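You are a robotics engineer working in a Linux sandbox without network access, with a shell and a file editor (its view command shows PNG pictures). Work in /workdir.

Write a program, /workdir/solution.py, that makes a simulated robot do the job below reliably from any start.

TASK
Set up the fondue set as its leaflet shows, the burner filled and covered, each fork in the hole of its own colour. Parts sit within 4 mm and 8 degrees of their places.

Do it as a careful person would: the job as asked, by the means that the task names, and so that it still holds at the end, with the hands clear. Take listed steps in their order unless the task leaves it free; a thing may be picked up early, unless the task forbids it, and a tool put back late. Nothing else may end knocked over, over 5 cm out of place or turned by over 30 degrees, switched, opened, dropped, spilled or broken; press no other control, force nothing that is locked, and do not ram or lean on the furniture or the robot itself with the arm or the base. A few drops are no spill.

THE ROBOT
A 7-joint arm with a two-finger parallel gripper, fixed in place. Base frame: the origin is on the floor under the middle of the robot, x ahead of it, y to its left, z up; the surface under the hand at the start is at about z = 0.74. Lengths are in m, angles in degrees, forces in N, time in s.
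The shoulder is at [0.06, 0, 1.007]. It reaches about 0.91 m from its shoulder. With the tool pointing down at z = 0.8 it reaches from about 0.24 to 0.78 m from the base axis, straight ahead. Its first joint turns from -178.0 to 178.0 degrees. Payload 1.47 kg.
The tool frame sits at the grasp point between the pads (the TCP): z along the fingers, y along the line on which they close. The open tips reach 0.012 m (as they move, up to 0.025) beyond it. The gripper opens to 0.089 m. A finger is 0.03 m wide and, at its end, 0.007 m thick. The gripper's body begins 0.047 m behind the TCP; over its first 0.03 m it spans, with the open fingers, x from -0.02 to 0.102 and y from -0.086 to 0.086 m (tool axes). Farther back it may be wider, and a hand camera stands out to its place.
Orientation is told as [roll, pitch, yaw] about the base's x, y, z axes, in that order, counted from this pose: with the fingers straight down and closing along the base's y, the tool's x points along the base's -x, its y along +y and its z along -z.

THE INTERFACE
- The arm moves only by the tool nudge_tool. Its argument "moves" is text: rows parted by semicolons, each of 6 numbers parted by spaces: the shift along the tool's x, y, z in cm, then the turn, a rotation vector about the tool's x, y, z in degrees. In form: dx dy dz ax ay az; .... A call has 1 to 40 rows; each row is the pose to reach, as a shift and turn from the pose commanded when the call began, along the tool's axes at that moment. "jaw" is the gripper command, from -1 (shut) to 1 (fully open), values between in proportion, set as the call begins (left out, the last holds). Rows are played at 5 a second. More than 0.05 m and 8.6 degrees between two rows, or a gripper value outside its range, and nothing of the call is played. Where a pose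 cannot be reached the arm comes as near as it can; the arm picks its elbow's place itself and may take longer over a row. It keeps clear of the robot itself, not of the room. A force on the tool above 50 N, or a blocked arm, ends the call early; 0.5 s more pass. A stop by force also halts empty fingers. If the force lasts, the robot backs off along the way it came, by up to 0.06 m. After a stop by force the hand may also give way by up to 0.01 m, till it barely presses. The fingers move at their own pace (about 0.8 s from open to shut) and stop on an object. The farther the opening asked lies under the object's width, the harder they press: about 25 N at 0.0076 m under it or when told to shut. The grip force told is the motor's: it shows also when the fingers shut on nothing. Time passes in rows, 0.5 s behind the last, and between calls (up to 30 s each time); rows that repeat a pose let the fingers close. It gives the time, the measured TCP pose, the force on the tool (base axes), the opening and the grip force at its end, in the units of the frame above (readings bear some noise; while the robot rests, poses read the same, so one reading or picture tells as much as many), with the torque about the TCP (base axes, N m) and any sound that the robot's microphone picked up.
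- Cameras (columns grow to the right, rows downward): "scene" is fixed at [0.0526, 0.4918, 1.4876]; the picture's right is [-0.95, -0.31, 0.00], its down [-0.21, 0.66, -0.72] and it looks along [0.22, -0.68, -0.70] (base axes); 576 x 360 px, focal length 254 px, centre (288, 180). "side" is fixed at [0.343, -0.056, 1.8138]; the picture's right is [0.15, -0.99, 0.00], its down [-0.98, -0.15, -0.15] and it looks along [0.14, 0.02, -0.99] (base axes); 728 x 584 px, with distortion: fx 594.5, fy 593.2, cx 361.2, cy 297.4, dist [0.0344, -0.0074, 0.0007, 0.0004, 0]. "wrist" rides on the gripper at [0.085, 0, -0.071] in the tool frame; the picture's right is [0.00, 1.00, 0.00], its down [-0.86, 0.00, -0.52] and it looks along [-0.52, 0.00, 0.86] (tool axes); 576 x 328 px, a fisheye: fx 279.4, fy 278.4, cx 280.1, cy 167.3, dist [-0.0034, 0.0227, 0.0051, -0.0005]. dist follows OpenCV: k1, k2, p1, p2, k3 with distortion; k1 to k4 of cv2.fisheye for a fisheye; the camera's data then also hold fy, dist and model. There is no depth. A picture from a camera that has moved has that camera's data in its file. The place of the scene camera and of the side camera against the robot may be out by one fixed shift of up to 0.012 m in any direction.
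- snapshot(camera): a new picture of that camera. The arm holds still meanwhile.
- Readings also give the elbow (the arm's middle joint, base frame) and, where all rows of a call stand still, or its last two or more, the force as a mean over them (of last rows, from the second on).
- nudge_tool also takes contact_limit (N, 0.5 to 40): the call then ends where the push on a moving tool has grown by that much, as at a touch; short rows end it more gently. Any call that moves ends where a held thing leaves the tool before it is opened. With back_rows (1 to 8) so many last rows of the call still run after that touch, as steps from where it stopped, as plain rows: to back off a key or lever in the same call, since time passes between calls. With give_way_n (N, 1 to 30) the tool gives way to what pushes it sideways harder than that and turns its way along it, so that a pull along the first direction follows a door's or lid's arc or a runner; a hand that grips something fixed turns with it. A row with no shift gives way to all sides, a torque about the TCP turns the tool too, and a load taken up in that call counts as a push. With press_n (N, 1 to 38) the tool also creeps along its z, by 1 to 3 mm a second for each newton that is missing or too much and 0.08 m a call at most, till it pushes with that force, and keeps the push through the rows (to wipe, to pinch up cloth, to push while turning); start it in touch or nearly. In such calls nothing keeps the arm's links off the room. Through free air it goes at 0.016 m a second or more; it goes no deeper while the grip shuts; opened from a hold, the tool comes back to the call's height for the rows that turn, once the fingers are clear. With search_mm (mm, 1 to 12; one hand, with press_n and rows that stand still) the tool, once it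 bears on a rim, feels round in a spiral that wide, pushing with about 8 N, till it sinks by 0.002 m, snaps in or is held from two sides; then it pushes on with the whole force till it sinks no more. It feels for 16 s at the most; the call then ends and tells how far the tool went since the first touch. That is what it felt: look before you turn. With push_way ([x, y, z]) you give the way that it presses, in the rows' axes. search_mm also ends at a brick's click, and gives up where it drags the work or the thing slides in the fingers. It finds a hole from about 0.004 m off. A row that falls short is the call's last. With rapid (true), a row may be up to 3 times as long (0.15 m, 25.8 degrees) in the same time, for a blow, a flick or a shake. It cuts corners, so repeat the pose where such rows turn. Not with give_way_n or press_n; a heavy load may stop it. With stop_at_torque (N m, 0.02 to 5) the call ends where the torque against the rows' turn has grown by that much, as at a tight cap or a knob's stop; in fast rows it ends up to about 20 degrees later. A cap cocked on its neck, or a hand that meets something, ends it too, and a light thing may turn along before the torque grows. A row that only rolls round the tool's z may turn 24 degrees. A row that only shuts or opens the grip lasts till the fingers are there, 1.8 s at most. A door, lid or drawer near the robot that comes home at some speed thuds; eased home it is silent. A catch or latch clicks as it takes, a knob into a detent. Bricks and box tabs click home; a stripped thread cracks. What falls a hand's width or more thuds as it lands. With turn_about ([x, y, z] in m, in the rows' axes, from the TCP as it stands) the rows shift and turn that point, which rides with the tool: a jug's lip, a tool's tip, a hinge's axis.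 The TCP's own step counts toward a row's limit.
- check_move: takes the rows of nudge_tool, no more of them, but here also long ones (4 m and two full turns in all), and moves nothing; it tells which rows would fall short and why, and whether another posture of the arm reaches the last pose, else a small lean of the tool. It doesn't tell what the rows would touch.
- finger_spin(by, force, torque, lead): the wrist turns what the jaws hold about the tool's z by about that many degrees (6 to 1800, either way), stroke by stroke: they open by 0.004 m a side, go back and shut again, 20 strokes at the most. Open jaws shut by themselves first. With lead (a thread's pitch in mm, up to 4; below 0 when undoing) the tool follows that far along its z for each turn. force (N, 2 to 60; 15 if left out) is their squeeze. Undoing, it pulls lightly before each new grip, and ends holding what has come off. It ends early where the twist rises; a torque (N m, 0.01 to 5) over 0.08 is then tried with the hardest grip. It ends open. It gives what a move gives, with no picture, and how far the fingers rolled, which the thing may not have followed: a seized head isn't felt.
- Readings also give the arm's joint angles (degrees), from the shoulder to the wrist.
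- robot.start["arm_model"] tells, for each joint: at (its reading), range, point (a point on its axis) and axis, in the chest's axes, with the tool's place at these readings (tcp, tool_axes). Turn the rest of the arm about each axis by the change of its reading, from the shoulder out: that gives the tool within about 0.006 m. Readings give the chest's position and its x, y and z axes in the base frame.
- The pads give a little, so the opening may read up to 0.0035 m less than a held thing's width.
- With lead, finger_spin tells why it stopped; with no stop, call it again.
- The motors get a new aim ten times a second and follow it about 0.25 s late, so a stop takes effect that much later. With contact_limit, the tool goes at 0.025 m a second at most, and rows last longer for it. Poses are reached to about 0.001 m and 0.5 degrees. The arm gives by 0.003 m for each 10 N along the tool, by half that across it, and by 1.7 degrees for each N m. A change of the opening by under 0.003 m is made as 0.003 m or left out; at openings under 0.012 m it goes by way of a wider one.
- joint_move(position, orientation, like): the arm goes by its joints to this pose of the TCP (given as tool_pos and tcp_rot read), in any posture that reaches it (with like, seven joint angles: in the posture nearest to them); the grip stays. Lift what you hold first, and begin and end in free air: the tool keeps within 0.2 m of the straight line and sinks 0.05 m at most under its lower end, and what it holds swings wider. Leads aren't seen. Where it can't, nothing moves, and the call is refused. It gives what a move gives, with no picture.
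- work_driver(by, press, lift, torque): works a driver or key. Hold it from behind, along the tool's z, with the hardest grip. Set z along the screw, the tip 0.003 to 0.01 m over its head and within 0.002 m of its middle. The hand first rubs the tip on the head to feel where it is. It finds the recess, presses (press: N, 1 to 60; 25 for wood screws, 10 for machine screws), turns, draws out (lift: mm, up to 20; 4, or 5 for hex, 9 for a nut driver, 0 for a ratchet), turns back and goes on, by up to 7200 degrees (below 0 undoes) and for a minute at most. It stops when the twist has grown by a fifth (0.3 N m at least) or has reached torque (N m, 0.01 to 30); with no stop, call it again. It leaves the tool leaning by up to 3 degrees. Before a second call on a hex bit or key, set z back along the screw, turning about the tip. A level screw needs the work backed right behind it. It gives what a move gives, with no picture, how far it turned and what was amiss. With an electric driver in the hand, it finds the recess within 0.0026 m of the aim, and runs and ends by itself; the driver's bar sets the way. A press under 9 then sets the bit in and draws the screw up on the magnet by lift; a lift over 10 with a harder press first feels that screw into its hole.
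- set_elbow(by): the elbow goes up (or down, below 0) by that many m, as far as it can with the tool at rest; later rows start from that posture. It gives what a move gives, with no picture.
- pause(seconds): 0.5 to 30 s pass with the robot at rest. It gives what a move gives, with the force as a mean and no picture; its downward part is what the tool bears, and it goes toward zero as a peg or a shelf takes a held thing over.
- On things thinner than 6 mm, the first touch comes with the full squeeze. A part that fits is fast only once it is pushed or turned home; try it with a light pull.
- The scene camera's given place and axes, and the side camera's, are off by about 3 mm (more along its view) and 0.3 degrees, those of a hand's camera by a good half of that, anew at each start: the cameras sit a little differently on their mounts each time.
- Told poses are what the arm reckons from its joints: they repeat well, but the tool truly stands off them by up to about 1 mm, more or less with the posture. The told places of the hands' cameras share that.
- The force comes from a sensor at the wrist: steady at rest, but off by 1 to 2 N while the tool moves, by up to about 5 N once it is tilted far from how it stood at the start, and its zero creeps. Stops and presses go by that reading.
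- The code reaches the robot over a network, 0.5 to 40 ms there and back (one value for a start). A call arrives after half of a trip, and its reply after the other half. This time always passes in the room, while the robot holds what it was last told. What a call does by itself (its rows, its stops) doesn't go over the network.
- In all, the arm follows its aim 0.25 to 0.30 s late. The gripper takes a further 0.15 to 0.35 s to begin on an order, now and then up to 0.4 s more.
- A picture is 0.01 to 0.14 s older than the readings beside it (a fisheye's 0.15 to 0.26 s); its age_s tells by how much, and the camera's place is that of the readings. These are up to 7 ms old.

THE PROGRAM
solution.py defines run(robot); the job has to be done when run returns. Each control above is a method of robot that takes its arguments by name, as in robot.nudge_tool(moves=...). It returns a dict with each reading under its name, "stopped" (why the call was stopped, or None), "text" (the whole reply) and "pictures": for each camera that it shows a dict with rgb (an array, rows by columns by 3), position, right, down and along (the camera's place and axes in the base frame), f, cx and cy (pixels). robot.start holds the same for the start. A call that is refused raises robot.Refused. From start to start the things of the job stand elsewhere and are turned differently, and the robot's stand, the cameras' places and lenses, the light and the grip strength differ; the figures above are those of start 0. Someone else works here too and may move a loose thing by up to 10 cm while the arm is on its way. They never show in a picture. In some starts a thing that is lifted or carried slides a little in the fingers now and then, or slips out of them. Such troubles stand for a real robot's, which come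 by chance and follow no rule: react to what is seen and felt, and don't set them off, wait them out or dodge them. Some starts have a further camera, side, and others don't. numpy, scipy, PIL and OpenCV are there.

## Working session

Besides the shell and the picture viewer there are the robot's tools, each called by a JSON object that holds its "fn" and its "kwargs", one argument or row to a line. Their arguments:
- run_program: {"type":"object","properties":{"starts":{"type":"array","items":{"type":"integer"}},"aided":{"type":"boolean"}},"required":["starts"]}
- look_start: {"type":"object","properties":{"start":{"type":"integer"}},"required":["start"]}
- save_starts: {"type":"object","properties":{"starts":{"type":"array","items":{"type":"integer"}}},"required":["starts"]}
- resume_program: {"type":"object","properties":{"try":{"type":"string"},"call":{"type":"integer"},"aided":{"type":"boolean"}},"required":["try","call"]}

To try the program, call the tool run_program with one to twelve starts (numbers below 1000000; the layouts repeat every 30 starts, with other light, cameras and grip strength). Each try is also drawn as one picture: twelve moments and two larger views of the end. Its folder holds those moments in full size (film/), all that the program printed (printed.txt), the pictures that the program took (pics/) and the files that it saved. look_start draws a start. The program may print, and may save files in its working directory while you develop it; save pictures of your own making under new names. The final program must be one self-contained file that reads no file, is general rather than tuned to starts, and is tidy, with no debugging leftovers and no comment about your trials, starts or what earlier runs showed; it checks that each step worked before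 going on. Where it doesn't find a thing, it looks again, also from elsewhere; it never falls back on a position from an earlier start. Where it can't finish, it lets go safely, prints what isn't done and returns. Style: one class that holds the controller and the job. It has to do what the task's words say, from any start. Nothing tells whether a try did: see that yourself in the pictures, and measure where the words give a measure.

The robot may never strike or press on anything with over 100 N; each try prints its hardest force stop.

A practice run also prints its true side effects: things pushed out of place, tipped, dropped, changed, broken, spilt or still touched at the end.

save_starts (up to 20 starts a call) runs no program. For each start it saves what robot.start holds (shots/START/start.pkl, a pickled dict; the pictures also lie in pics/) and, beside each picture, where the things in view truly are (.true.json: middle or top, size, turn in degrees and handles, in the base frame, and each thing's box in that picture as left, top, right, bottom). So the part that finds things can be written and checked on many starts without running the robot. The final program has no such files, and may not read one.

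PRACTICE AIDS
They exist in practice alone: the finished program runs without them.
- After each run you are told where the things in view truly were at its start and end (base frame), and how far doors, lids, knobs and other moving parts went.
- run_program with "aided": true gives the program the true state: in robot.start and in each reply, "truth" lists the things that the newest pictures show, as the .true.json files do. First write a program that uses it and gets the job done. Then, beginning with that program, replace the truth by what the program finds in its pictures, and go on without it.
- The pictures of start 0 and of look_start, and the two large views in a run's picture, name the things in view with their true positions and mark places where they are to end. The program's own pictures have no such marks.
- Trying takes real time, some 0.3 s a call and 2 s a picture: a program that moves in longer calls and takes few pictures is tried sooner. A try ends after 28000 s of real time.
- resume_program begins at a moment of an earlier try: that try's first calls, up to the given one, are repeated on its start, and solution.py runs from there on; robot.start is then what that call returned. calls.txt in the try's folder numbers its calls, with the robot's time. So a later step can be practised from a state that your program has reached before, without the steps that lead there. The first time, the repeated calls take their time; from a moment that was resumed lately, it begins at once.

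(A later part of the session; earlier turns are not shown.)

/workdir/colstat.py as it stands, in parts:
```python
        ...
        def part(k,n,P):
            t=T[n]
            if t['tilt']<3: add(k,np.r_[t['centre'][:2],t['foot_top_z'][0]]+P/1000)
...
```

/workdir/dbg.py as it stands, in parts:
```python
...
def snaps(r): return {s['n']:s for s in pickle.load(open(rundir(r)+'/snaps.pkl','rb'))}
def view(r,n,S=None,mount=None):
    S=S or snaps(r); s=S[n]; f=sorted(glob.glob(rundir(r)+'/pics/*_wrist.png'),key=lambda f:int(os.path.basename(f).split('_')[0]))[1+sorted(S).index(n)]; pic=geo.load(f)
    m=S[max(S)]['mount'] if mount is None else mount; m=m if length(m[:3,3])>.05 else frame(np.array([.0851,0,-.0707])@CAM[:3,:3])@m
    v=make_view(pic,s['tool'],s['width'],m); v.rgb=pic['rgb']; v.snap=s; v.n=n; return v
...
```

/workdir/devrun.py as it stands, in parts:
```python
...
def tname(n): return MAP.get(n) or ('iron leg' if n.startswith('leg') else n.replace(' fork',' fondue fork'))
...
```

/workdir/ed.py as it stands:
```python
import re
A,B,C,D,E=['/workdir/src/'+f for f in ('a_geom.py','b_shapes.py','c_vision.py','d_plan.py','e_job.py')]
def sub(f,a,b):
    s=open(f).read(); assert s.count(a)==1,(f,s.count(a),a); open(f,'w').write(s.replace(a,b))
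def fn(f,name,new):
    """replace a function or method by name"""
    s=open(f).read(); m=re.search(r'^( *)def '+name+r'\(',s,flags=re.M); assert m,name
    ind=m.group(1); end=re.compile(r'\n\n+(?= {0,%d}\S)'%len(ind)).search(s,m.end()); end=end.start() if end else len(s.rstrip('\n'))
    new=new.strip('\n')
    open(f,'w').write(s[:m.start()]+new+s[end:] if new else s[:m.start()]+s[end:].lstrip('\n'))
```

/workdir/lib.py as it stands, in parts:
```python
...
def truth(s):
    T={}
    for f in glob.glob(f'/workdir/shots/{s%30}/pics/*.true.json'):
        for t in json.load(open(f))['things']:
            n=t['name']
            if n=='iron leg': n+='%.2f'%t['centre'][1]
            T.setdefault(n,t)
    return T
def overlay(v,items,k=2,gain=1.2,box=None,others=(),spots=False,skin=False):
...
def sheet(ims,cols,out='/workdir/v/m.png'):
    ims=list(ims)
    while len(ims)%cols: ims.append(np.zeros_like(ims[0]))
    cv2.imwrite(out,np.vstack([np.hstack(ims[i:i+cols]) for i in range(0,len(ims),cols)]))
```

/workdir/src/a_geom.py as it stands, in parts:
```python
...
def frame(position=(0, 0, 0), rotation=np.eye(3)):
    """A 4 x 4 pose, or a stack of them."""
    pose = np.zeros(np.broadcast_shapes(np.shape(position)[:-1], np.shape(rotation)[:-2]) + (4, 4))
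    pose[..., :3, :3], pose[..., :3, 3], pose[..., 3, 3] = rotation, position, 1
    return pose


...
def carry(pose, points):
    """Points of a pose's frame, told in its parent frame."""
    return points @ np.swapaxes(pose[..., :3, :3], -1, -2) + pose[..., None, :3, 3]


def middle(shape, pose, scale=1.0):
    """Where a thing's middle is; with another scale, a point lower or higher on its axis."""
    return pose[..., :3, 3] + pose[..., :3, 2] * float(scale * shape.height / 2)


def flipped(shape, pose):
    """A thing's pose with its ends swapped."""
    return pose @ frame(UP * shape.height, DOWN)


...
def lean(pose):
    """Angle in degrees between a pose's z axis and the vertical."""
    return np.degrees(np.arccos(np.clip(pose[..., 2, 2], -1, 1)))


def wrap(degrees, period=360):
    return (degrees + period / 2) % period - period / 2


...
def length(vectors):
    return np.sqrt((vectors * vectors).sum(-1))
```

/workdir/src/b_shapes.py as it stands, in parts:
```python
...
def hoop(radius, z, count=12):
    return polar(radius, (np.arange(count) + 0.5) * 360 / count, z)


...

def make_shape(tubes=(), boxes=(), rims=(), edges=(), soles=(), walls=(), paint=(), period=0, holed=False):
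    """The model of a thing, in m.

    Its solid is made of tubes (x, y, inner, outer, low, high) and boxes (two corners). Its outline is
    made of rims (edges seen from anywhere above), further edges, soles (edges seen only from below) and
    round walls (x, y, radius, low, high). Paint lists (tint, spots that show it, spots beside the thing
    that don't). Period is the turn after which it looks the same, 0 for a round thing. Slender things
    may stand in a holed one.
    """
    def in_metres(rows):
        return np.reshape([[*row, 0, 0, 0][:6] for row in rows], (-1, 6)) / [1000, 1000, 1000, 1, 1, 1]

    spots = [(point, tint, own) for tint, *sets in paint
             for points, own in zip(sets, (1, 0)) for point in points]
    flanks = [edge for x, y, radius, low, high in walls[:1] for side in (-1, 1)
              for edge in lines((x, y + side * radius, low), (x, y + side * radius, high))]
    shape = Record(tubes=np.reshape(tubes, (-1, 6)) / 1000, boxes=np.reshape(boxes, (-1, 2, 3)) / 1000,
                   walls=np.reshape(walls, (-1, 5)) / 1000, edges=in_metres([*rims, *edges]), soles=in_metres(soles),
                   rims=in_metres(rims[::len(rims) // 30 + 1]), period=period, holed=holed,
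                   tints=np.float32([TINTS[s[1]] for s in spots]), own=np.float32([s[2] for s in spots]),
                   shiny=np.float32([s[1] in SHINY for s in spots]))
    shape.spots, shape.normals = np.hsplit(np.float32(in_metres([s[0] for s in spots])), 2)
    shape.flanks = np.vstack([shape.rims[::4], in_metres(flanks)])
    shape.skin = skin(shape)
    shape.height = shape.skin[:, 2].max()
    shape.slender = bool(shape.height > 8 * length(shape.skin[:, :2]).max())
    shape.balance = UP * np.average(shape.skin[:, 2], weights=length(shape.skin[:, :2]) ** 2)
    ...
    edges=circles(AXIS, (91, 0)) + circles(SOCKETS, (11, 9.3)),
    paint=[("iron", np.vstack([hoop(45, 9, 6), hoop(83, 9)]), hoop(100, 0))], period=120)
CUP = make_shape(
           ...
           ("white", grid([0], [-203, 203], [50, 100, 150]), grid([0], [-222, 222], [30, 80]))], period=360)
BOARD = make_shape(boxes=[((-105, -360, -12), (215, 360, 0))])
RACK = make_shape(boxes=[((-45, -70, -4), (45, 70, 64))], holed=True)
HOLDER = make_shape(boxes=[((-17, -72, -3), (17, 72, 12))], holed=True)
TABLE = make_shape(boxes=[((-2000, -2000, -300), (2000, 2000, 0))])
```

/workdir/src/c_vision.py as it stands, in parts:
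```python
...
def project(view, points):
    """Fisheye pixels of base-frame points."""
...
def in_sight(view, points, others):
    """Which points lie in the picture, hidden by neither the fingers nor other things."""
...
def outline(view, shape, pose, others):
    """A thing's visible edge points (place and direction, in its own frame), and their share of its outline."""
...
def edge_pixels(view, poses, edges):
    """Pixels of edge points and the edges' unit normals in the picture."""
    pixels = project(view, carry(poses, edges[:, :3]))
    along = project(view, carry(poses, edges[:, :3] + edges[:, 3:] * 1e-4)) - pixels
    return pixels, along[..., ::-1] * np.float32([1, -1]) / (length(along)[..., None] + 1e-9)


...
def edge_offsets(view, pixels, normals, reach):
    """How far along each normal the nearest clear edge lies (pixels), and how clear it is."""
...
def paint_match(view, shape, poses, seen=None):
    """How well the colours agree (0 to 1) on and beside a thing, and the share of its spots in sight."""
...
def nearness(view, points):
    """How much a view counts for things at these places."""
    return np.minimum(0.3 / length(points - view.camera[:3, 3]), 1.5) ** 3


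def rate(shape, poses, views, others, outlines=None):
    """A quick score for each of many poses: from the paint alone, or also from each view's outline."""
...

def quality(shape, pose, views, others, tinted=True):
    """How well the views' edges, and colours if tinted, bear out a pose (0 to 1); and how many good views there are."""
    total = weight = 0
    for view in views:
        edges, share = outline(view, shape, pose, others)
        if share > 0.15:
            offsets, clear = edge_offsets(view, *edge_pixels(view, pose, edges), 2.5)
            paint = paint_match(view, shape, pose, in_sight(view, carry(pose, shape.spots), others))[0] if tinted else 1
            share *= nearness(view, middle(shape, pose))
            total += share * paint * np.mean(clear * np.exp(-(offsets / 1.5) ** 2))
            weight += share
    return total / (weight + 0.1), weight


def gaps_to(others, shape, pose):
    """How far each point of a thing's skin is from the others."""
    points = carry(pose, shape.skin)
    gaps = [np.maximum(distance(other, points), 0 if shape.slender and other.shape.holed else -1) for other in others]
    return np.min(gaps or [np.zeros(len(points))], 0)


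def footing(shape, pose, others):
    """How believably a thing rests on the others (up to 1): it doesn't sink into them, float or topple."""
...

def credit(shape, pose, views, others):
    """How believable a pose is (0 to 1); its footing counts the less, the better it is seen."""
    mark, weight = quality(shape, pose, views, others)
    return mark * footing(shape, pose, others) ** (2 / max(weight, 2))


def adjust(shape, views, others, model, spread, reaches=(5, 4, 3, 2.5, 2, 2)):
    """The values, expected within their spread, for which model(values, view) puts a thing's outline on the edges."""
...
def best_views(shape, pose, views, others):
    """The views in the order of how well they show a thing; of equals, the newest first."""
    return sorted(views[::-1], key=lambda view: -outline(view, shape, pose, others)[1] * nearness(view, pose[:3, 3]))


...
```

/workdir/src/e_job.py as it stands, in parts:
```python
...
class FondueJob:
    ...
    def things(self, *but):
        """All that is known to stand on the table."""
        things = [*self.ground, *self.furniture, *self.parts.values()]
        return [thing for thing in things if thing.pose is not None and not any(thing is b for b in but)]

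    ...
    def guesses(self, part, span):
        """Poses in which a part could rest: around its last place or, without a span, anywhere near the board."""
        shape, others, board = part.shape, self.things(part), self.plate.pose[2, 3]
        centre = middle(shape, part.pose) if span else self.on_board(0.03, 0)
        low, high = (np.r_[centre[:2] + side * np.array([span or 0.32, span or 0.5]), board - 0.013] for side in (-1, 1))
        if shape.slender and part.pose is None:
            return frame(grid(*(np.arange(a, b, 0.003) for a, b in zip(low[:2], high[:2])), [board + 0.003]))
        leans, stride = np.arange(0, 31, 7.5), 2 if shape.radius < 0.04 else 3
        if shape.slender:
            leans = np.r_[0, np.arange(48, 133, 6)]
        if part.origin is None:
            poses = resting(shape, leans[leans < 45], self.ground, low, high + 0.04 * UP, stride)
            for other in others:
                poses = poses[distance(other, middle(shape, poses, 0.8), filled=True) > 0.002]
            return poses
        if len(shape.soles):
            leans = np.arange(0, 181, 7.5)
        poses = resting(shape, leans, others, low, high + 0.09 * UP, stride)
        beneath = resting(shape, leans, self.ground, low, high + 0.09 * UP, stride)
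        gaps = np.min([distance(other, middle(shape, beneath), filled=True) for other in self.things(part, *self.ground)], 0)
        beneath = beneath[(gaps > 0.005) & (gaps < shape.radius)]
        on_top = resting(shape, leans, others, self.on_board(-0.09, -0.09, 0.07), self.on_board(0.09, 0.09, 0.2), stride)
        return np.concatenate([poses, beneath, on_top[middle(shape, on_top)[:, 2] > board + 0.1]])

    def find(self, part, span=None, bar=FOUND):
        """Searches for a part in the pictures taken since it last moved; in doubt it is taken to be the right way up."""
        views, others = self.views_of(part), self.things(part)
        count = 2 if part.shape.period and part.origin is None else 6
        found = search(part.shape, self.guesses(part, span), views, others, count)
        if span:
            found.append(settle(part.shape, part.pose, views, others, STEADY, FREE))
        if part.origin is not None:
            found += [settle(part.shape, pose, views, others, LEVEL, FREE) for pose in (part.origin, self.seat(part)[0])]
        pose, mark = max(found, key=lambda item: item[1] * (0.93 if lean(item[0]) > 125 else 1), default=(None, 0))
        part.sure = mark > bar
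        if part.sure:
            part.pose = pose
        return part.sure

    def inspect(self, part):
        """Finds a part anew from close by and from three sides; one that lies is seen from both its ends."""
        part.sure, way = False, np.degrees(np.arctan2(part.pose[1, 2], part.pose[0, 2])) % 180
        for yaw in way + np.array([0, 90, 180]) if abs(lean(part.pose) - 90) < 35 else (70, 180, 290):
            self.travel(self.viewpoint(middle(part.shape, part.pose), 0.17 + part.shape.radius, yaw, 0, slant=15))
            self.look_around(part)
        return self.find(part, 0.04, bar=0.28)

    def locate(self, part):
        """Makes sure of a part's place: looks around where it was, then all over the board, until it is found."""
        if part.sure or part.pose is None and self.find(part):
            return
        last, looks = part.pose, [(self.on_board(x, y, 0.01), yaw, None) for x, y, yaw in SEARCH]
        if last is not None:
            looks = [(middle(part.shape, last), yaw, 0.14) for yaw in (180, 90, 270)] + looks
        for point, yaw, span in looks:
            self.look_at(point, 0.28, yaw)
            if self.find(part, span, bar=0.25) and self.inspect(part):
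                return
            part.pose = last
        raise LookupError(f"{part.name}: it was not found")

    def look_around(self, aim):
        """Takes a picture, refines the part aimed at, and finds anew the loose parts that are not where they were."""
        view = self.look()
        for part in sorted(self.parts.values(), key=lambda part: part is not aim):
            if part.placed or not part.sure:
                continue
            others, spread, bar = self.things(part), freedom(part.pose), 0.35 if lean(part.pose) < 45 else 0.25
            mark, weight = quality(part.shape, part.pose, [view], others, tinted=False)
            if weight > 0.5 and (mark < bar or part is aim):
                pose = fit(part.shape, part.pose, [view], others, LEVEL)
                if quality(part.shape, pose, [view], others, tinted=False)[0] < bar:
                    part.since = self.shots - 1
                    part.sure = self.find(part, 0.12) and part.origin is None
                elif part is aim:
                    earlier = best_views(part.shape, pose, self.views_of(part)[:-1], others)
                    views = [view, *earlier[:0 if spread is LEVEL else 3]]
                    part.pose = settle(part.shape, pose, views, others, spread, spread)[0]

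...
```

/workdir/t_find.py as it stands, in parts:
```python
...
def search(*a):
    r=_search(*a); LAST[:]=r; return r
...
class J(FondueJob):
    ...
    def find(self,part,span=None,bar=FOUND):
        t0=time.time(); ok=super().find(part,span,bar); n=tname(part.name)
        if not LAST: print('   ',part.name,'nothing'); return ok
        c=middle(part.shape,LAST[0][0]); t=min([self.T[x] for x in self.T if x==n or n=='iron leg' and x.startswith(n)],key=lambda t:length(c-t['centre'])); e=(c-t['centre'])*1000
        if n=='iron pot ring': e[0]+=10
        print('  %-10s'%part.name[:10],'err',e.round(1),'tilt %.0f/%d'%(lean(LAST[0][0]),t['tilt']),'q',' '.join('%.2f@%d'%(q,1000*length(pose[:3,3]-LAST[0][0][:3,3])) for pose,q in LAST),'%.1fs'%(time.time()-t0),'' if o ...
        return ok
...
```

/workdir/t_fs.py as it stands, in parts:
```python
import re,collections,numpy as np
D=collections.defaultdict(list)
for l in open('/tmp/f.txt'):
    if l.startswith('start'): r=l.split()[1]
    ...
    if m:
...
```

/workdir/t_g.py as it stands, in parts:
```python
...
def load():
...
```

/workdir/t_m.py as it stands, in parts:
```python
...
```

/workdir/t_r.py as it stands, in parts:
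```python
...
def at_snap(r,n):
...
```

```bash
cd /workdir; export OMP_NUM_THREADS=1; grep -E "snuffer|burner cup" /tmp/f.txt | cut -c1-110; python3 - <<'EOF'
from t_find import *
r='019_start18'; S=snaps(r); st=pickle.load(open('shots/18/start.pkl','rb')); j=J(Record(start=st)); j.T=truth(18)
V=[view(r,n,S) for n in sorted(S)[:10]]; c=np.array(j.T['snuffer']['centre']); print(c,j.T['snuffer']['tilt']); ims=[]
for d in ([-.0578,.2986,-.003],[0,0,0]):
    q=frame(c+d-UP*.012); B=best_views(SNUFFER,q,V,[])[:5]
    ims+=[overlay(v,[(SNUFFER,q)],k=3,box=240) for v in B]
sheet(ims,5)
EOF
```

```text
  snuffer    err [-1.4 -0.5  0. ] tilt 0/0 q 0.68@0 0.40@405 0.40@404 0.27@183 0.07@376 0.07@366 5.0s 
  burner cup err [0.5 0.5 0.2] tilt 0/0 q 0.52@0 0.28@130 0.24@118 0.20@110 0.19@79 0.15@179 5.8s 
  snuffer    err [ 0.6 -1.   0.5] tilt 0/0 q 0.70@0 0.24@302 0.15@204 0.13@101 0.12@100 0.11@127 5.7s 
  burner cup err [ 0.3 -0.2  0.7] tilt 0/0 q 0.56@0 0.34@60 0.30@292 0.23@472 0.20@414 0.19@440 6.6s 
  snuffer    err [ 0.1  0.9 -0.2] tilt 0/0 q 0.69@0 0.50@329 0.26@102 0.20@331 0.13@78 0.12@94 5.5s 
  burner cup err [0.3 1.2 0. ] tilt 0/0 q 0.53@0 0.33@334 0.28@176 0.23@228 0.18@210 0.16@249 6.7s 
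  snuffer    err [0.  0.2 0.1] tilt 0/0 q 0.69@0 0.28@336 0.27@125 0.26@126 0.17@488 0.15@92 6.1s 
  burner cup err [-0.2  0.4  0.3] tilt 0/0 q 0.62@0 0.29@160 0.23@297 0.22@246 0.19@200 0.18@262 6.5s 
  snuffer    err [-0.5  0.  -0.2] tilt 0/0 q 0.72@0 0.27@172 0.20@352 0.16@291 0.12@218 0.12@213 6.0s 
  burner cup err [-0.9  0.7  0. ] tilt 0/0 q 0.61@0 0.42@244 0.24@203 0.23@474 0.22@452 0.22@421 6.6s 
  snuffer    err [ 0.3  1.2 -0. ] tilt 0/0 q 0.74@0 0.28@166 0.15@274 0.15@251 0.14@202 0.09@212 5.7s 
  burner cup err [1.1 2.2 0.2] tilt 0/0 q 0.55@0 0.29@188 0.24@93 0.21@237 0.20@265 0.17@228 6.8s 
  snuffer    err [-0.5 -0.1 -0.1] tilt 0/0 q 0.79@0 0.27@192 0.18@169 0.17@351 0.15@390 0.15@313 6.1s 
  burner cup err [-0.   0.3  0.1] tilt 0/0 q 0.55@0 0.25@121 0.21@276 0.18@260 0.13@501 0.13@515 6.9s 
  snuffer    err [-1.8 -0.5 -0.3] tilt 0/0 q 0.78@0 0.47@507 0.43@484 0.27@332 0.26@95 0.26@79 5.2s 
  burner cup err [-1.3 -0.3 -0.1] tilt 0/0 q 0.63@0 0.25@171 0.23@141 0.23@113 0.21@122 0.13@535 5.8s 
  snuffer    err [-0.6  1.7 -0.3] tilt 0/0 q 0.70@0 0.50@370 0.26@146 0.23@343 0.23@133 0.17@402 5.8s 
  burner cup err [-0.7  1.4 -0.1] tilt 0/0 q 0.62@0 0.22@243 0.20@445 0.20@250 0.16@444 0.11@342 6.5s 
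  snuffer    err [ 0.3  0.5 -0.2] tilt 0/0 q 0.68@0 0.61@326 0.25@206 0.23@354 0.18@206 0.09@332 5.2s 
  burner cup err [0.2 0.7 0. ] tilt 0/0 q 0.57@0 0.23@261 0.20@366 0.20@289 0.19@254 0.16@321 6.6s 
  snuffer    err [0.1 0.3 0.2] tilt 0/0 q 0.67@0 0.25@335 0.19@364 0.12@147 0.12@138 0.08@121 5.2s 
  burner cup err [-0.3  0.1 -0.2] tilt 27/25 q 0.54@0 0.30@256 0.28@244 0.22@230 0.19@208 0.17@598 6.2s 
  snuffer    err [-57.8 298.6  -3. ] tilt 3/0 q 0.56@0 0.55@304 0.31@376 0.26@376 0.20@66 0.17@374 5.9s 
  burner cup err [-0.2 -0.3  0.4] tilt 0/0 q 0.60@0 0.31@115 0.27@141 0.21@216 0.20@365 0.18@78 6.9s 
  snuffer    err [-0.7 -0.  -0.1] tilt 0/0 q 0.79@0 0.32@482 0.23@307 0.16@79 0.14@98 0.11@459 6.1s 
  burner cup err [-0.1  0.5  0.1] tilt 0/0 q 0.64@0 0.27@114 0.25@115 0.24@158 0.22@134 0.16@343 7.0s 
  snuffer    err [1.7 1.3 0.3] tilt 0/0 q 0.53@0 0.21@329 0.18@450 0.14@150 0.13@151 0.13@285 6.1s 
  burner cup err [1.7 1.6 0.5] tilt 0/0 q 0.52@0 0.20@211 0.18@701 0.18@278 0.16@256 0.15@559 6.7s 
  snuffer    err [-1.   0.5 -0.6] tilt 33/36 q 0.53@0 0.47@248 0.26@203 0.15@217 0.12@229 0.10@215 6.5s 
[ 0.678 -0.089  0.764] 0
```

View /workdir/v/m.png

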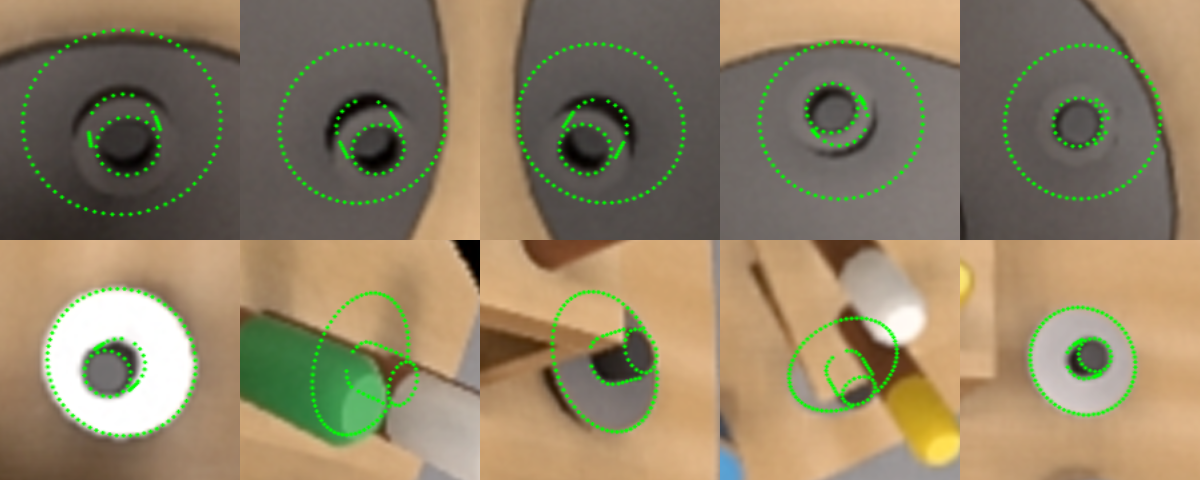

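```bash
cd /workdir; export OMP_NUM_THREADS=1; cat > e8.py <<'EOF'
from ed import *
fn(C,'credit','''
def credit(shape, pose, views, others):
    """How believable a pose is (0 to 1). Loose neighbours may have been pushed, so good views outweigh its footing."""
    mark, weight = quality(shape, pose, views, others)
    sunk = -gaps_to([other for other in others if other.shape.fixed], shape, pose).min()
    return mark * footing(shape, pose, others) ** (2 / max(weight, 2)) * np.exp(-(max(sunk - 0.002, 0) / 0.0025) ** 2)
''')
sub(B,'paint=(), period=0, holed=False):','paint=(), period=0, holed=False,\n               fixed=False):')
sub(B,'period=period, holed=holed,','period=period, holed=holed, fixed=fixed,')
sub(B,'may stand in a holed one.','may stand in a holed one; a fixed one never moves.')
sub(B,'hoop(100, 0))], period=120)','hoop(100, 0))], period=120, fixed=True)')
sub(B,'(215, 360, 0))])','(215, 360, 0))], fixed=True)')
sub(B,'(2000, 2000, 0))])','(2000, 2000, 0))], fixed=True)')
sub(E,'np.arange(0, 31, 7.5)','np.arange(0, 38, 7.5)')
EOF
python3 e8.py; cat > t_find.sh <<'EOF'
export OMP_NUM_THREADS=1
R=($(ls runs/*/snaps.pkl | cut -d/ -f2 | awk -F start '{k=$2%30; a[k]=$0} END{for(k in a) print a[k]}')); h=$((${#R[@]}/2)); python3 t_find.py ${R[@]:0:$h} > /tmp/f1.txt 2>&1 & python3 t_find.py ${R[@]:$h} > /tmp/f2.txt 2>&1; wait; cat /tmp/f1.txt /tmp/f2.txt > /tmp/f.txt; python3 t_fs.py | grep -v -E "(white fork|yellow for) err"
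EOF
bash t_find.sh
```

```text
Still running in the background as job /tmp/bash_jobs.1000/229f5e017d79 (pid 27077).
```

```bash
cat /tmp/bash_jobs.1000/229f5e017d79/stdout /tmp/bash_jobs.1000/229f5e017d79/stderr
```

```text
018_start25   burner cup err [184.6  22.3   3.2] tilt 0/25 q 0.27@0 0.19@131 0.18@195 0.17@159 0.11@675 0.09@296 6.6s MISS
018_start25   burner cup err [184.6  22.3   3.2] tilt 0/25 q 0.27@0 0.19@131 0.18@195 0.17@159 0.11@675 0.09@296 6.6s MISS
blue fork 27 err 1.8  minq 0.53  rival 0.00  t 1 dtilt 0
white fork 54 err 1.7  minq 0.33  rival 0.31  t 4 dtilt 0
green fork 27 err 2.2  minq 0.52  rival 0.00  t 1 dtilt 0
purple for 27 err 1.8  minq 0.50  rival 0.00  t 1 dtilt 0
yellow for 48 err 1.8  minq 0.43  rival 0.08  t 1 dtilt 0
red fork 27 err 1.8  minq 0.54  rival 0.00  t 1 dtilt 0
leg 1 27 err 1.4  minq 0.55  rival 0.62  t 5 dtilt 0
leg 2 27 err 1.6  minq 0.50  rival 0.59  t 5 dtilt 0
leg 3 27 err 1.8  minq 0.51  rival 0.28  t 5 dtilt 0
pot 27 err 2.7  minq 0.44  rival 0.20  t 11 dtilt 2
fork ring 27 err 2.0  minq 0.57  rival 0.12  t 16 dtilt 0
pot ring 27 err 1.8  minq 0.60  rival 0.35  t 7 dtilt 0
fuel gel 27 err 2.6  minq 0.56  rival 0.00  t 2 dtilt 0
collar 27 err 2.0  minq 0.55  rival 0.13  t 6 dtilt 1
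snuffer 27 err 2.2  minq 0.53  rival 0.53  t 7 dtilt 3
burner cup 27 err 186.0  minq 0.27  rival 0.52  t 8 dtilt 25
```

```bash
cd /workdir; export OMP_NUM_THREADS=1; python3 - <<'EOF'
import re
for l in open('/tmp/f.txt'):
    if l.startswith('start'): r=l.split()[1]
    if l.startswith(('  snuffer','  burner cup','  pot  ')):
        Q=[(float(a),int(b)) for a,b in re.findall(r'([\d.]+)@(\d+)',l)]
        if max([q for q,d in Q if d>15],default=0)>.36 or Q[0][0]<.52: print(r,l.rstrip()[:120])
EOF
cat > t_one.py <<'EOF'
from t_find import *
r,name=sys.argv[1:3]; s=int(r.split('start')[1])%30; S=snaps(r); st=pickle.load(open(f'shots/{s}/start.pkl','rb')); T=truth(s)
from t_r import at_snap
j=at_snap(r,sorted(S)[10]); j.views=[view(r,n,S) for n in sorted(S)[:10]]; j.shots=10; p=j.parts[name]; print(p.pose is not None and (middle(p.shape,p.pose),lean(p.pose)),T[tname(name)]); q0=p.pose; p.pose=None
if name=='snuffer': j.parts['burner cup'].pose=None
O=j.things(p); G=j.guesses(p,None); F=search(p.shape,G,j.views,O,6); ims=[]
for q,m in F[:2]+([(q0,0)] if q0 is not None else []):
    B=best_views(p.shape,q,j.views,O)[:5]; print('%.2f'%m,middle(p.shape,q),'l%.0f'%lean(q),'q %.2f w %.1f'%quality(p.shape,q,B,O),'foot %.2f'%footing(p.shape,q,O),'gap %.1f'%(1000*gaps_to(O,p.shape,q).min()))
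    ims+=[overlay(v,[(p.shape,q)],k=3,box=200) for v in B]
sheet(ims,5)
if q0 is not None:
    d=length(middle(p.shape,G)-middle(p.shape,q0)); a=np.degrees(np.arccos(np.clip(G[:,:3,2]@q0[:3,2],-1,1))); k=np.argsort(d*1000+a/3)[:3]; sc=rate(p.shape,G,j.views,O); print(d[k],a[k],sc[k],sc.max())
EOF
python3 t_one.py 018_start25 "burner cup"
```

```text
028_start60   snuffer    err [-1.4 -0.5  0. ] tilt 0/0 q 0.68@0 0.40@404 0.27@183 0.26@451 0.00@376 0.00@366 6.3s
028_start61   pot        err [0.6 1.5 1.3] tilt 12/13 q 0.49@0 0.20@16 10.2s
028_start62   pot        err [-1.1  0.9  0.6] tilt 0/0 q 0.51@0 0.50@1 10.2s
028_start64   burner cup err [-0.9  0.7  0. ] tilt 0/0 q 0.61@0 0.42@244 0.24@203 0.22@421 0.19@474 0.19@444 7.2s
028_start66   pot        err [-0.6  0.   1.8] tilt 2/0 q 0.46@0 0.46@0 10.9s
028_start66   snuffer    err [-0.5 -0.1 -0.1] tilt 0/0 q 0.79@0 0.39@299 0.25@190 0.24@365 0.12@344 0.10@173 6.7s
024_start8   snuffer    err [ 0.   0.1 -0.1] tilt 0/0 q 0.64@0 0.40@413 0.27@248 0.26@442 0.20@378 0.19@227 6.1s
030_start71   pot        err [-0.1 -0.3  1.6] tilt 2/0 q 0.48@0 0.43@2 10.3s
030_start71   snuffer    err [-0.6 -0.4 -0. ] tilt 0/0 q 0.79@0 0.40@537 0.28@320 0.16@458 0.05@479 0.01@89 5.9s
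030_start71   burner cup err [ 0.  -0.2  0.2] tilt 0/0 q 0.49@0 0.43@393 0.25@222 0.23@179 0.20@239 0.19@214 6.0s
030_start72   burner cup err [-0.8  0.1  0.2] tilt 0/0 q 0.55@0 0.52@567 0.36@358 0.27@83 0.20@94 0.18@128 6.1s
030_start73   snuffer    err [-1.8 -0.5 -0.3] tilt 0/0 q 0.78@0 0.40@507 0.37@539 0.27@332 0.26@95 0.26@79 6.6s
024_start14   snuffer    err [-0.6  1.7 -0.3] tilt 0/0 q 0.70@0 0.50@367 0.40@368 0.26@146 0.23@343 0.17@400 7.1s
019_start17   snuffer    err [0.1 0.3 0.2] tilt 0/0 q 0.67@0 0.47@346 0.32@414 0.25@335 0.04@138 0.02@147 6.2s
027_start50   snuffer    err [1.7 1.3 0.3] tilt 0/0 q 0.53@0 0.49@341 0.47@372 0.47@371 0.37@286 0.11@151 6.5s
018_start21   pot        err [-0.7 -1.5 -0.6] tilt 1/0 q 0.47@0 0.44@3 10.4s
018_start21   burner cup err [-1.4  0.4 -0.1] tilt 0/0 q 0.61@0 0.38@389 0.29@150 0.27@388 0.22@117 0.21@149 6.7s
020_start22   pot        err [1.4 1.9 1.3] tilt 11/13 q 0.44@0 0.11@51 9.3s
020_start22   burner cup err [1.8 0.3 0.5] tilt 0/0 q 0.51@0 0.31@99 0.27@160 0.19@194 0.13@540 0.11@282 6.9s
019_start23   snuffer    err [1.2 1.3 0.2] tilt 0/0 q 0.69@0 0.53@317 0.40@283 0.27@353 0.19@323 0.05@237 6.4s
018_start25   snuffer    err [ 0.  -0.6 -0. ] tilt 0/0 q 0.73@0 0.47@432 0.23@288 0.16@340 0.15@393 0.15@376 6.4s
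018_start25   burner cup err [184.6  22.3   3.2] tilt 0/25 q 0.27@0 0.19@131 0.18@195 0.17@159 0.11@675 0.09@296 6.6s MISS
(array([ 0.4361, -0.3956,  0.7611]), np.float64(26.98628991373777)) {'name': 'burner cup', 'centre': [0.436, -0.395, 0.761], 'size': [0.05, 0.05, 0.024], 'yaw': -135.0, 'tilt': 25, 'foot_top_z': [0.735, 0.787], 'box': [185, 147, 218, 178]}
0.41 [ 0.4356 -0.3955  0.7608] l27 q 0.41 w 1.9 foot 1.00 gap -1.4
0.29 [ 0.6205 -0.3725  0.7642] l0 q 0.29 w 2.7 foot 1.00 gap -0.0
0.00 [ 0.4361 -0.3956  0.7611] l27 q 0.39 w 2.0 foot 1.00 gap -1.1
[0.0019 0.0042 0.0043] [12.0834  5.1655  5.1655] [0.5085 0.6667 0.6751] 0.955040504325747
```

View /workdir/v/m.png

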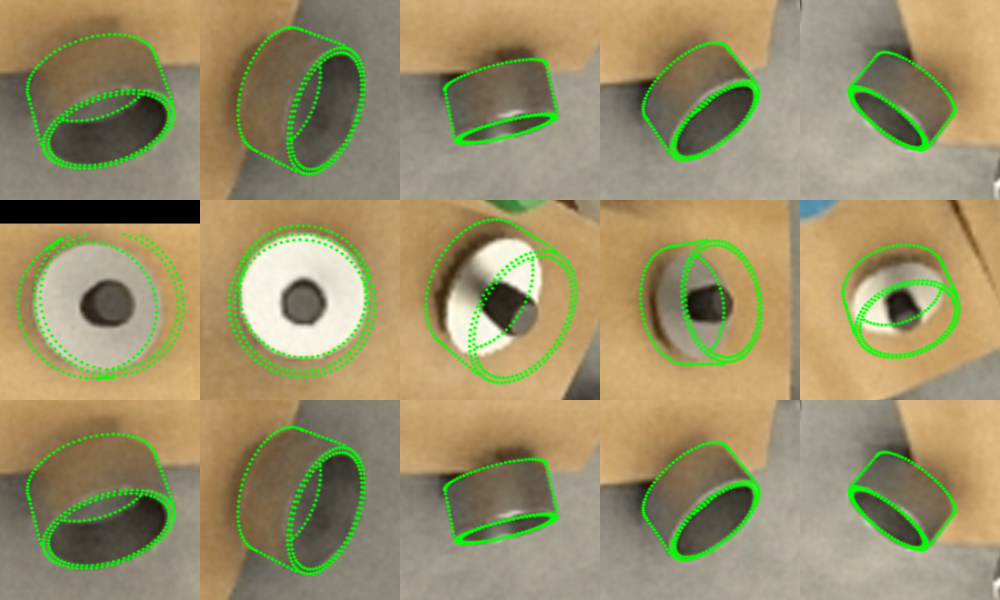

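```bash
cd /workdir; export OMP_NUM_THREADS=1; cat > t_riv.py <<'EOF'
from t_find import *
from t_r import at_snap
ims=[]
for a in sys.argv[1:]:
    r,name=a.split(':'); s=int(r.split('start')[1])%30; S=snaps(r); T=truth(s)
    j=at_snap(r,sorted(S)[10]); j.views=[view(r,n,S) for n in sorted(S)[:10]]; j.shots=10; p=j.parts[name]; p.pose=None
    j.parts['burner cup'].pose=None
    if name!='snuffer' and j.parts['snuffer'].pose is None: print('no snuffer')
    O=j.things(p); G=j.guesses(p,None); F=search(p.shape,G,j.views,O,6)
    for q,m in F[:2]:
        B=best_views(p.shape,q,j.views,O)[:5]; print(a,'%.2f'%m,middle(p.shape,q),'l%.0f'%lean(q),'q %.2f w %.1f'%quality(p.shape,q,B,O),'foot %.2f'%footing(p.shape,q,O),'gap %.1f'%(1000*gaps_to(O,p.shape,q).min()))
        ims+=[overlay(v,[(p.shape,q)],k=3,box=170) for v in B[:3]]
sheet(ims,6)
EOF
python3 t_riv.py "030_start72:burner cup" "030_start71:burner cup" 027_start50:snuffer 019_start23:snuffer 024_start14:snuffer
```

```text
030_start72:burner cup 0.55 [ 0.6162 -0.2668  0.7642] l0 q 0.55 w 2.7 foot 1.00 gap -0.0
030_start72:burner cup 0.48 [0.7804 0.2742 0.7676] l62 q 0.48 w 1.1 foot 1.00 gap -0.0
030_start71:burner cup 0.49 [ 0.689  -0.2692  0.7642] l0 q 0.49 w 0.9 foot 1.00 gap -0.0
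030_start71:burner cup 0.35 [ 0.5248 -0.3485  0.7749] l59 q 0.35 w 2.2 foot 1.00 gap -0.9
027_start50:snuffer 0.53 [ 0.6747 -0.3008  0.764 ] l0 q 0.53 w 1.5 foot 1.00 gap -0.0
027_start50:snuffer 0.39 [0.7729 0.0286 0.7666] l49 q 0.48 w 2.0 foot 0.80 gap -0.3
019_start23:snuffer 0.69 [ 0.7653 -0.2227  0.764 ] l0 q 0.69 w 0.7 foot 1.00 gap -0.0
019_start23:snuffer 0.43 [0.7798 0.0911 0.7658] l49 q 0.54 w 1.9 foot 0.80 gap 0.6
024_start14:snuffer 0.70 [ 0.6614 -0.3172  0.764 ] l0 q 0.70 w 1.7 foot 1.00 gap -0.0
024_start14:snuffer 0.50 [0.7748 0.0372 0.7699] l49 q 0.50 w 2.0 foot 0.99 gap 5.4
```

View /workdir/v/m.png

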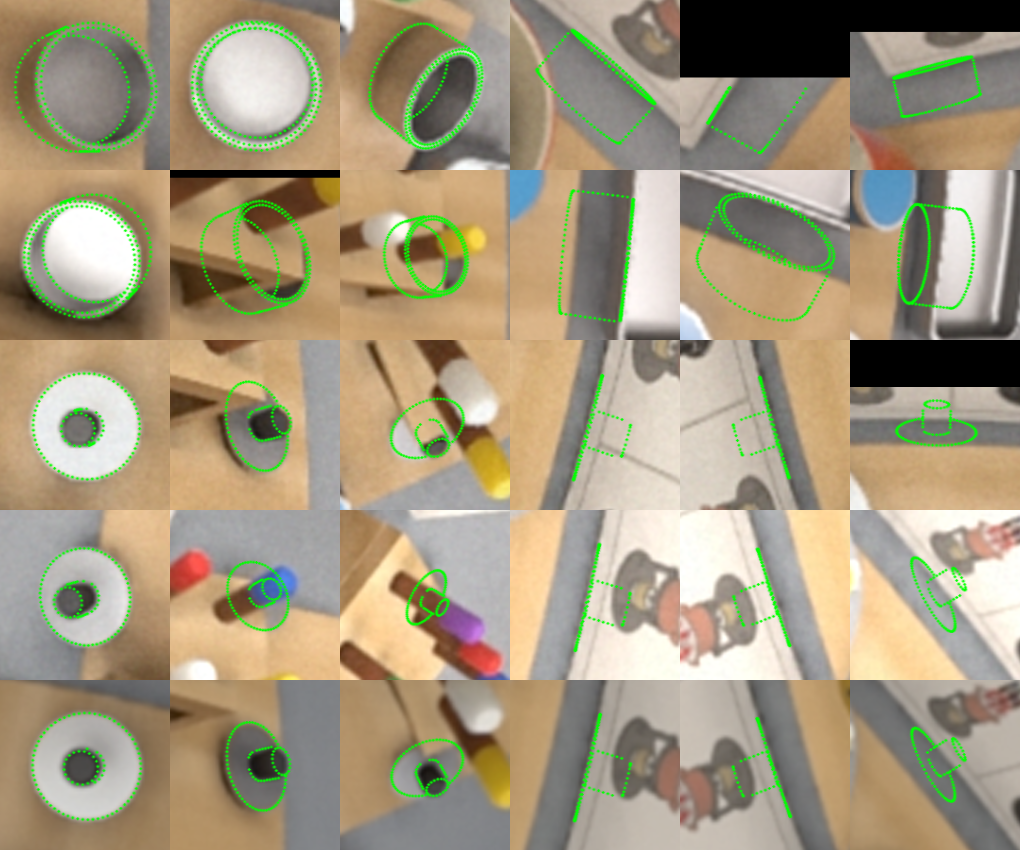

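```bash
cd /workdir; export OMP_NUM_THREADS=1; cat > e9.py <<'EOF'
from ed import *
fn(C,'quality','''
def quality(shape, pose, views, others, tinted=True):
    """How well the views' edges, and colours if tinted, bear out a pose (0 to 1); and how many good views there are.

    Edges of all directions count alike, so that a disc seen edge on is not borne out by any straight line.
    """
    total = weight = 0
    for view in views:
        edges, share = outline(view, shape, pose, others)
        if share > 0.15:
            pixels, normals = edge_pixels(view, pose, edges)
            offsets, clear = edge_offsets(view, pixels, normals, 2.5)
            rarity = None if shape.slender else 1.1 - (normals @ (normals.T @ normals) * normals).sum(1) / len(normals)
            paint = paint_match(view, shape, pose, in_sight(view, carry(pose, shape.spots), others))[0] if tinted else 1
            share *= nearness(view, middle(shape, pose))
            total += share * paint * np.average(clear * np.exp(-(offsets / 1.5) ** 2), weights=rarity)
            weight += share
    return total / (weight + 0.1), weight
''')
sub(E,'''        if part.origin is not None:
            found += [settle''','''        if part.origin is None:
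            found = [item for item in found if lean(item[0]) < 45]
        else:
            found += [settle''')
sub(E,'part.sure = mark > bar\n','part.sure = mark > 0 and mark > bar * (0.7 if on_side(pose) else 1)\n')
sub(E,'return self.find(part, 0.04, bar=0.28)','return self.find(part, 0.04)')
sub(E,'span, bar=0.25) and','span, bar=0.3) and')
sub(E,'if abs(lean(part.pose) - 90) < 35 else','if on_side(part.pose) else')
sub(E,'0.35 if lean(part.pose) < 45 else 0.25','0.25 if on_side(part.pose) else 0.35')
sub(A,'''def wrap(''','''def on_side(pose):
    return abs(lean(pose) - 90) < 35


def wrap(''')
EOF
python3 e9.py; python3 t_riv.py "030_start72:burner cup" "030_start71:burner cup" 027_start50:snuffer 019_start23:snuffer 024_start14:snuffer "018_start25:burner cup" | cut -c1-100 & python3 t_m.py 030; wait
```

```text
030_start72:burner cup 0.55 [ 0.6162 -0.2668  0.7642] l0 q 0.55 w 2.7 foot 1.00 gap -0.0
030_start72:burner cup 0.36 [0.7804 0.2742 0.7676] l62 q 0.36 w 1.1 foot 1.00 gap -0.0
030_start71:burner cup 0.49 [ 0.689  -0.2692  0.7642] l0 q 0.49 w 0.9 foot 1.00 gap -0.0
030_start71:burner cup 0.27 [ 0.5248 -0.3485  0.7749] l59 q 0.27 w 2.2 foot 1.00 gap -0.9
027_start50:snuffer 0.53 [ 0.6747 -0.3008  0.764 ] l0 q 0.53 w 1.5 foot 1.00 gap -0.0
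027_start50:snuffer 0.30 [0.7729 0.0286 0.7666] l49 q 0.37 w 2.0 foot 0.80 gap -0.3
019_start23:snuffer 0.68 [ 0.7653 -0.2227  0.764 ] l0 q 0.68 w 0.7 foot 1.00 gap -0.0
019_start23:snuffer 0.32 [0.7798 0.0911 0.7658] l49 q 0.40 w 1.9 foot 0.80 gap 0.6
024_start14:snuffer 0.70 [ 0.6614 -0.3172  0.764 ] l0 q 0.70 w 1.7 foot 1.00 gap -0.0
024_start14:snuffer 0.36 [0.7748 0.0372 0.7699] l49 q 0.37 w 2.0 foot 0.99 gap 5.4
018_start25:burner cup 0.41 [ 0.4356 -0.3955  0.7608] l27 q 0.41 w 1.9 foot 1.00 gap -1.4
018_start25:burner cup 0.29 [ 0.6205 -0.3725  0.7642] l0 q 0.29 w 2.7 foot 1.00 gap -0.0
70 cup 90 l90 0.39 / l90 0.32 | 70 cup 180 l178 0.53 / l1 0.44 | 70 cup 90 l90 0.36 / l90 0.32 | 70 cup 0 l0 0.59 / l180 0.54 | 70 gel 90 l90 0.34 / l90 0.55 | 70 gel 180 l180 0.63 / l0 0.08 | 70 gel 90 l90 0.35 / l90 0.56 | 70 gel 0 l0 0.71 / l180 0.14 | 70 lar 90 l90 0.49 / l90 0.38 | 70 lar 180 l180 0.51 / l6 0.34 | 70 lar 180 l174 0.46 / l7 0.39 | 70 lar 90 l90 0.51 / l90 0.33 | 70 lar 0 l0 0.64 / l180 0.31 | 70 fer 0 l0 0.68 / l180 0.31 | 
71 cup 0 l0 0.58 / l180 0.54 | 71 gel 90 l90 0.49 / l90 0.31 | 71 gel 180 l180 0.69 / l0 0.09 | 71 gel 90 l90 0.31 / l90 0.48 | 71 gel 0 l0 0.66 / l180 0.20 | 71 lar 90 l91 0.48 / l89 0.44 | 71 lar 0 l0 0.71 / l180 0.36 | 71 fer 0 l0 0.56 / l180 0.36 | 
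72 cup 90 l90 0.27 / l90 0.23 | 72 cup 90 l90 0.34 / l87 0.32 | 72 cup 90 l90 0.36 / l90 0.30 | 72 cup 0 l176 0.26 / l0 0.59 | 72 gel 90 l145 0.23 / l37 0.01 | 72 gel 90 l90 0.50 / l88 0.36 | 72 gel 180 l180 0.63 / l0 0.09 | 72 gel 90 l90 0.33 / l90 0.55 | 72 gel 0 l0 0.71 / l180 0.19 | 72 lar 90 l89 0.39 / l91 0.56 | 72 lar 180 l180 0.46 / l0 0.30 | 72 lar 90 l91 0.53 / l90 0.37 | 72 lar 0 l0 0.57 / l180 0.39 | 72 fer 0 l0 0.63 / l179 0.31 | 
73 cup 90 l90 0.37 / l88 0.36 | 73 cup 180 l178 0.48 / l1 0.44 | 73 cup 90 l90 0.37 / l90 0.32 | 73 cup 0 l180 0.57 / l0 0.64 | 73 gel 90 l90 0.54 / l90 0.34 | 73 gel 180 l180 0.63 / l0 0.09 | 73 gel 90 l90 0.55 / l90 0.35 | 73 gel 0 l0 0.73 / l180 0.20 | 73 lar 0 l0 0.69 / l180 0.33 | 73 fer 0 l0 0.51 / l179 0.45 | 73 fer 0 l0 0.51 / l179 0.42 | 
```

```bash
cd /workdir; export OMP_NUM_THREADS=1; python3 - <<'EOF'
from t_r import *
ims=[]
for r,want in (('030_start70','tilt 180'),('030_start73','tilt 180'),('030_start73','tilt 0'),('030_start72','tilt 90')):
    S=snaps(r); last=0
    for l in open(f'runs/{r}/events.txt'):
        if l.endswith('snap\n'): last=int(l.split()[0][1:])
        if l.startswith(' inspect burner') and want in l: break
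    N=[k for k in sorted(S) if k<=last][-3:]; j=at_snap(r,N[-1]); p=j.parts['burner cup']; V=[view(r,n,S) for n in N]; O=j.things(p); q=p.pose
    if want=='tilt 0' and lean(q)>90: q=flipped(CUP,q)
    q=fit(CUP,q,V,O,FREE); print(r,lean(q),middle(CUP,q))
    ims+=[overlay(v,[(CUP,q)],k=3,box=200) for v in V]
    for v in V:
        im=overlay(v,[],k=3); u=(project(v,middle(CUP,q))+.5)*3; ims.append(cv2.resize(cv2.getRectSubPix(im,(280,280),(float(u[0]),float(u[1]))),(200,200)))
sheet(ims,6)
EOF
```

```text
030_start70 179.60208713252672 [ 0.5747 -0.3     0.758 ]
030_start73 179.30316320762026 [ 0.5736 -0.3022  0.757 ]
030_start73 0.1642921042692056 [ 0.5785 -0.3079  0.7635]
030_start72 94.46560698739853 [ 0.5657 -0.3492  0.7638]
```

View /workdir/v/m.png

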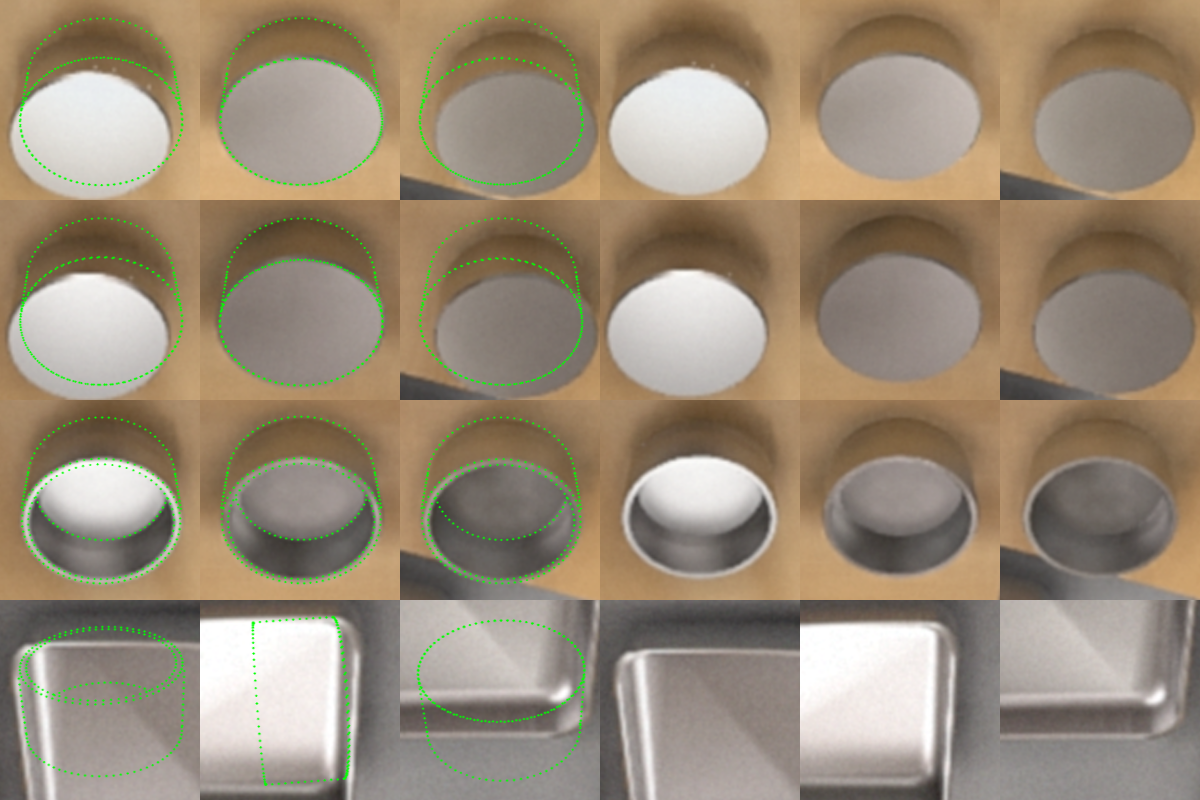

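```bash
cd /workdir; python3 - <<'EOF'
from ed import *
sub(E,'(0.7 if on_side(pose) else 1)','(0.75 if on_side(pose) else 1)')
EOF
rm -rf src_v3; cp -r src src_v3; echo '{"random":0.7,"noforks":1}' > cfg.json
```

```text
(no output)
```

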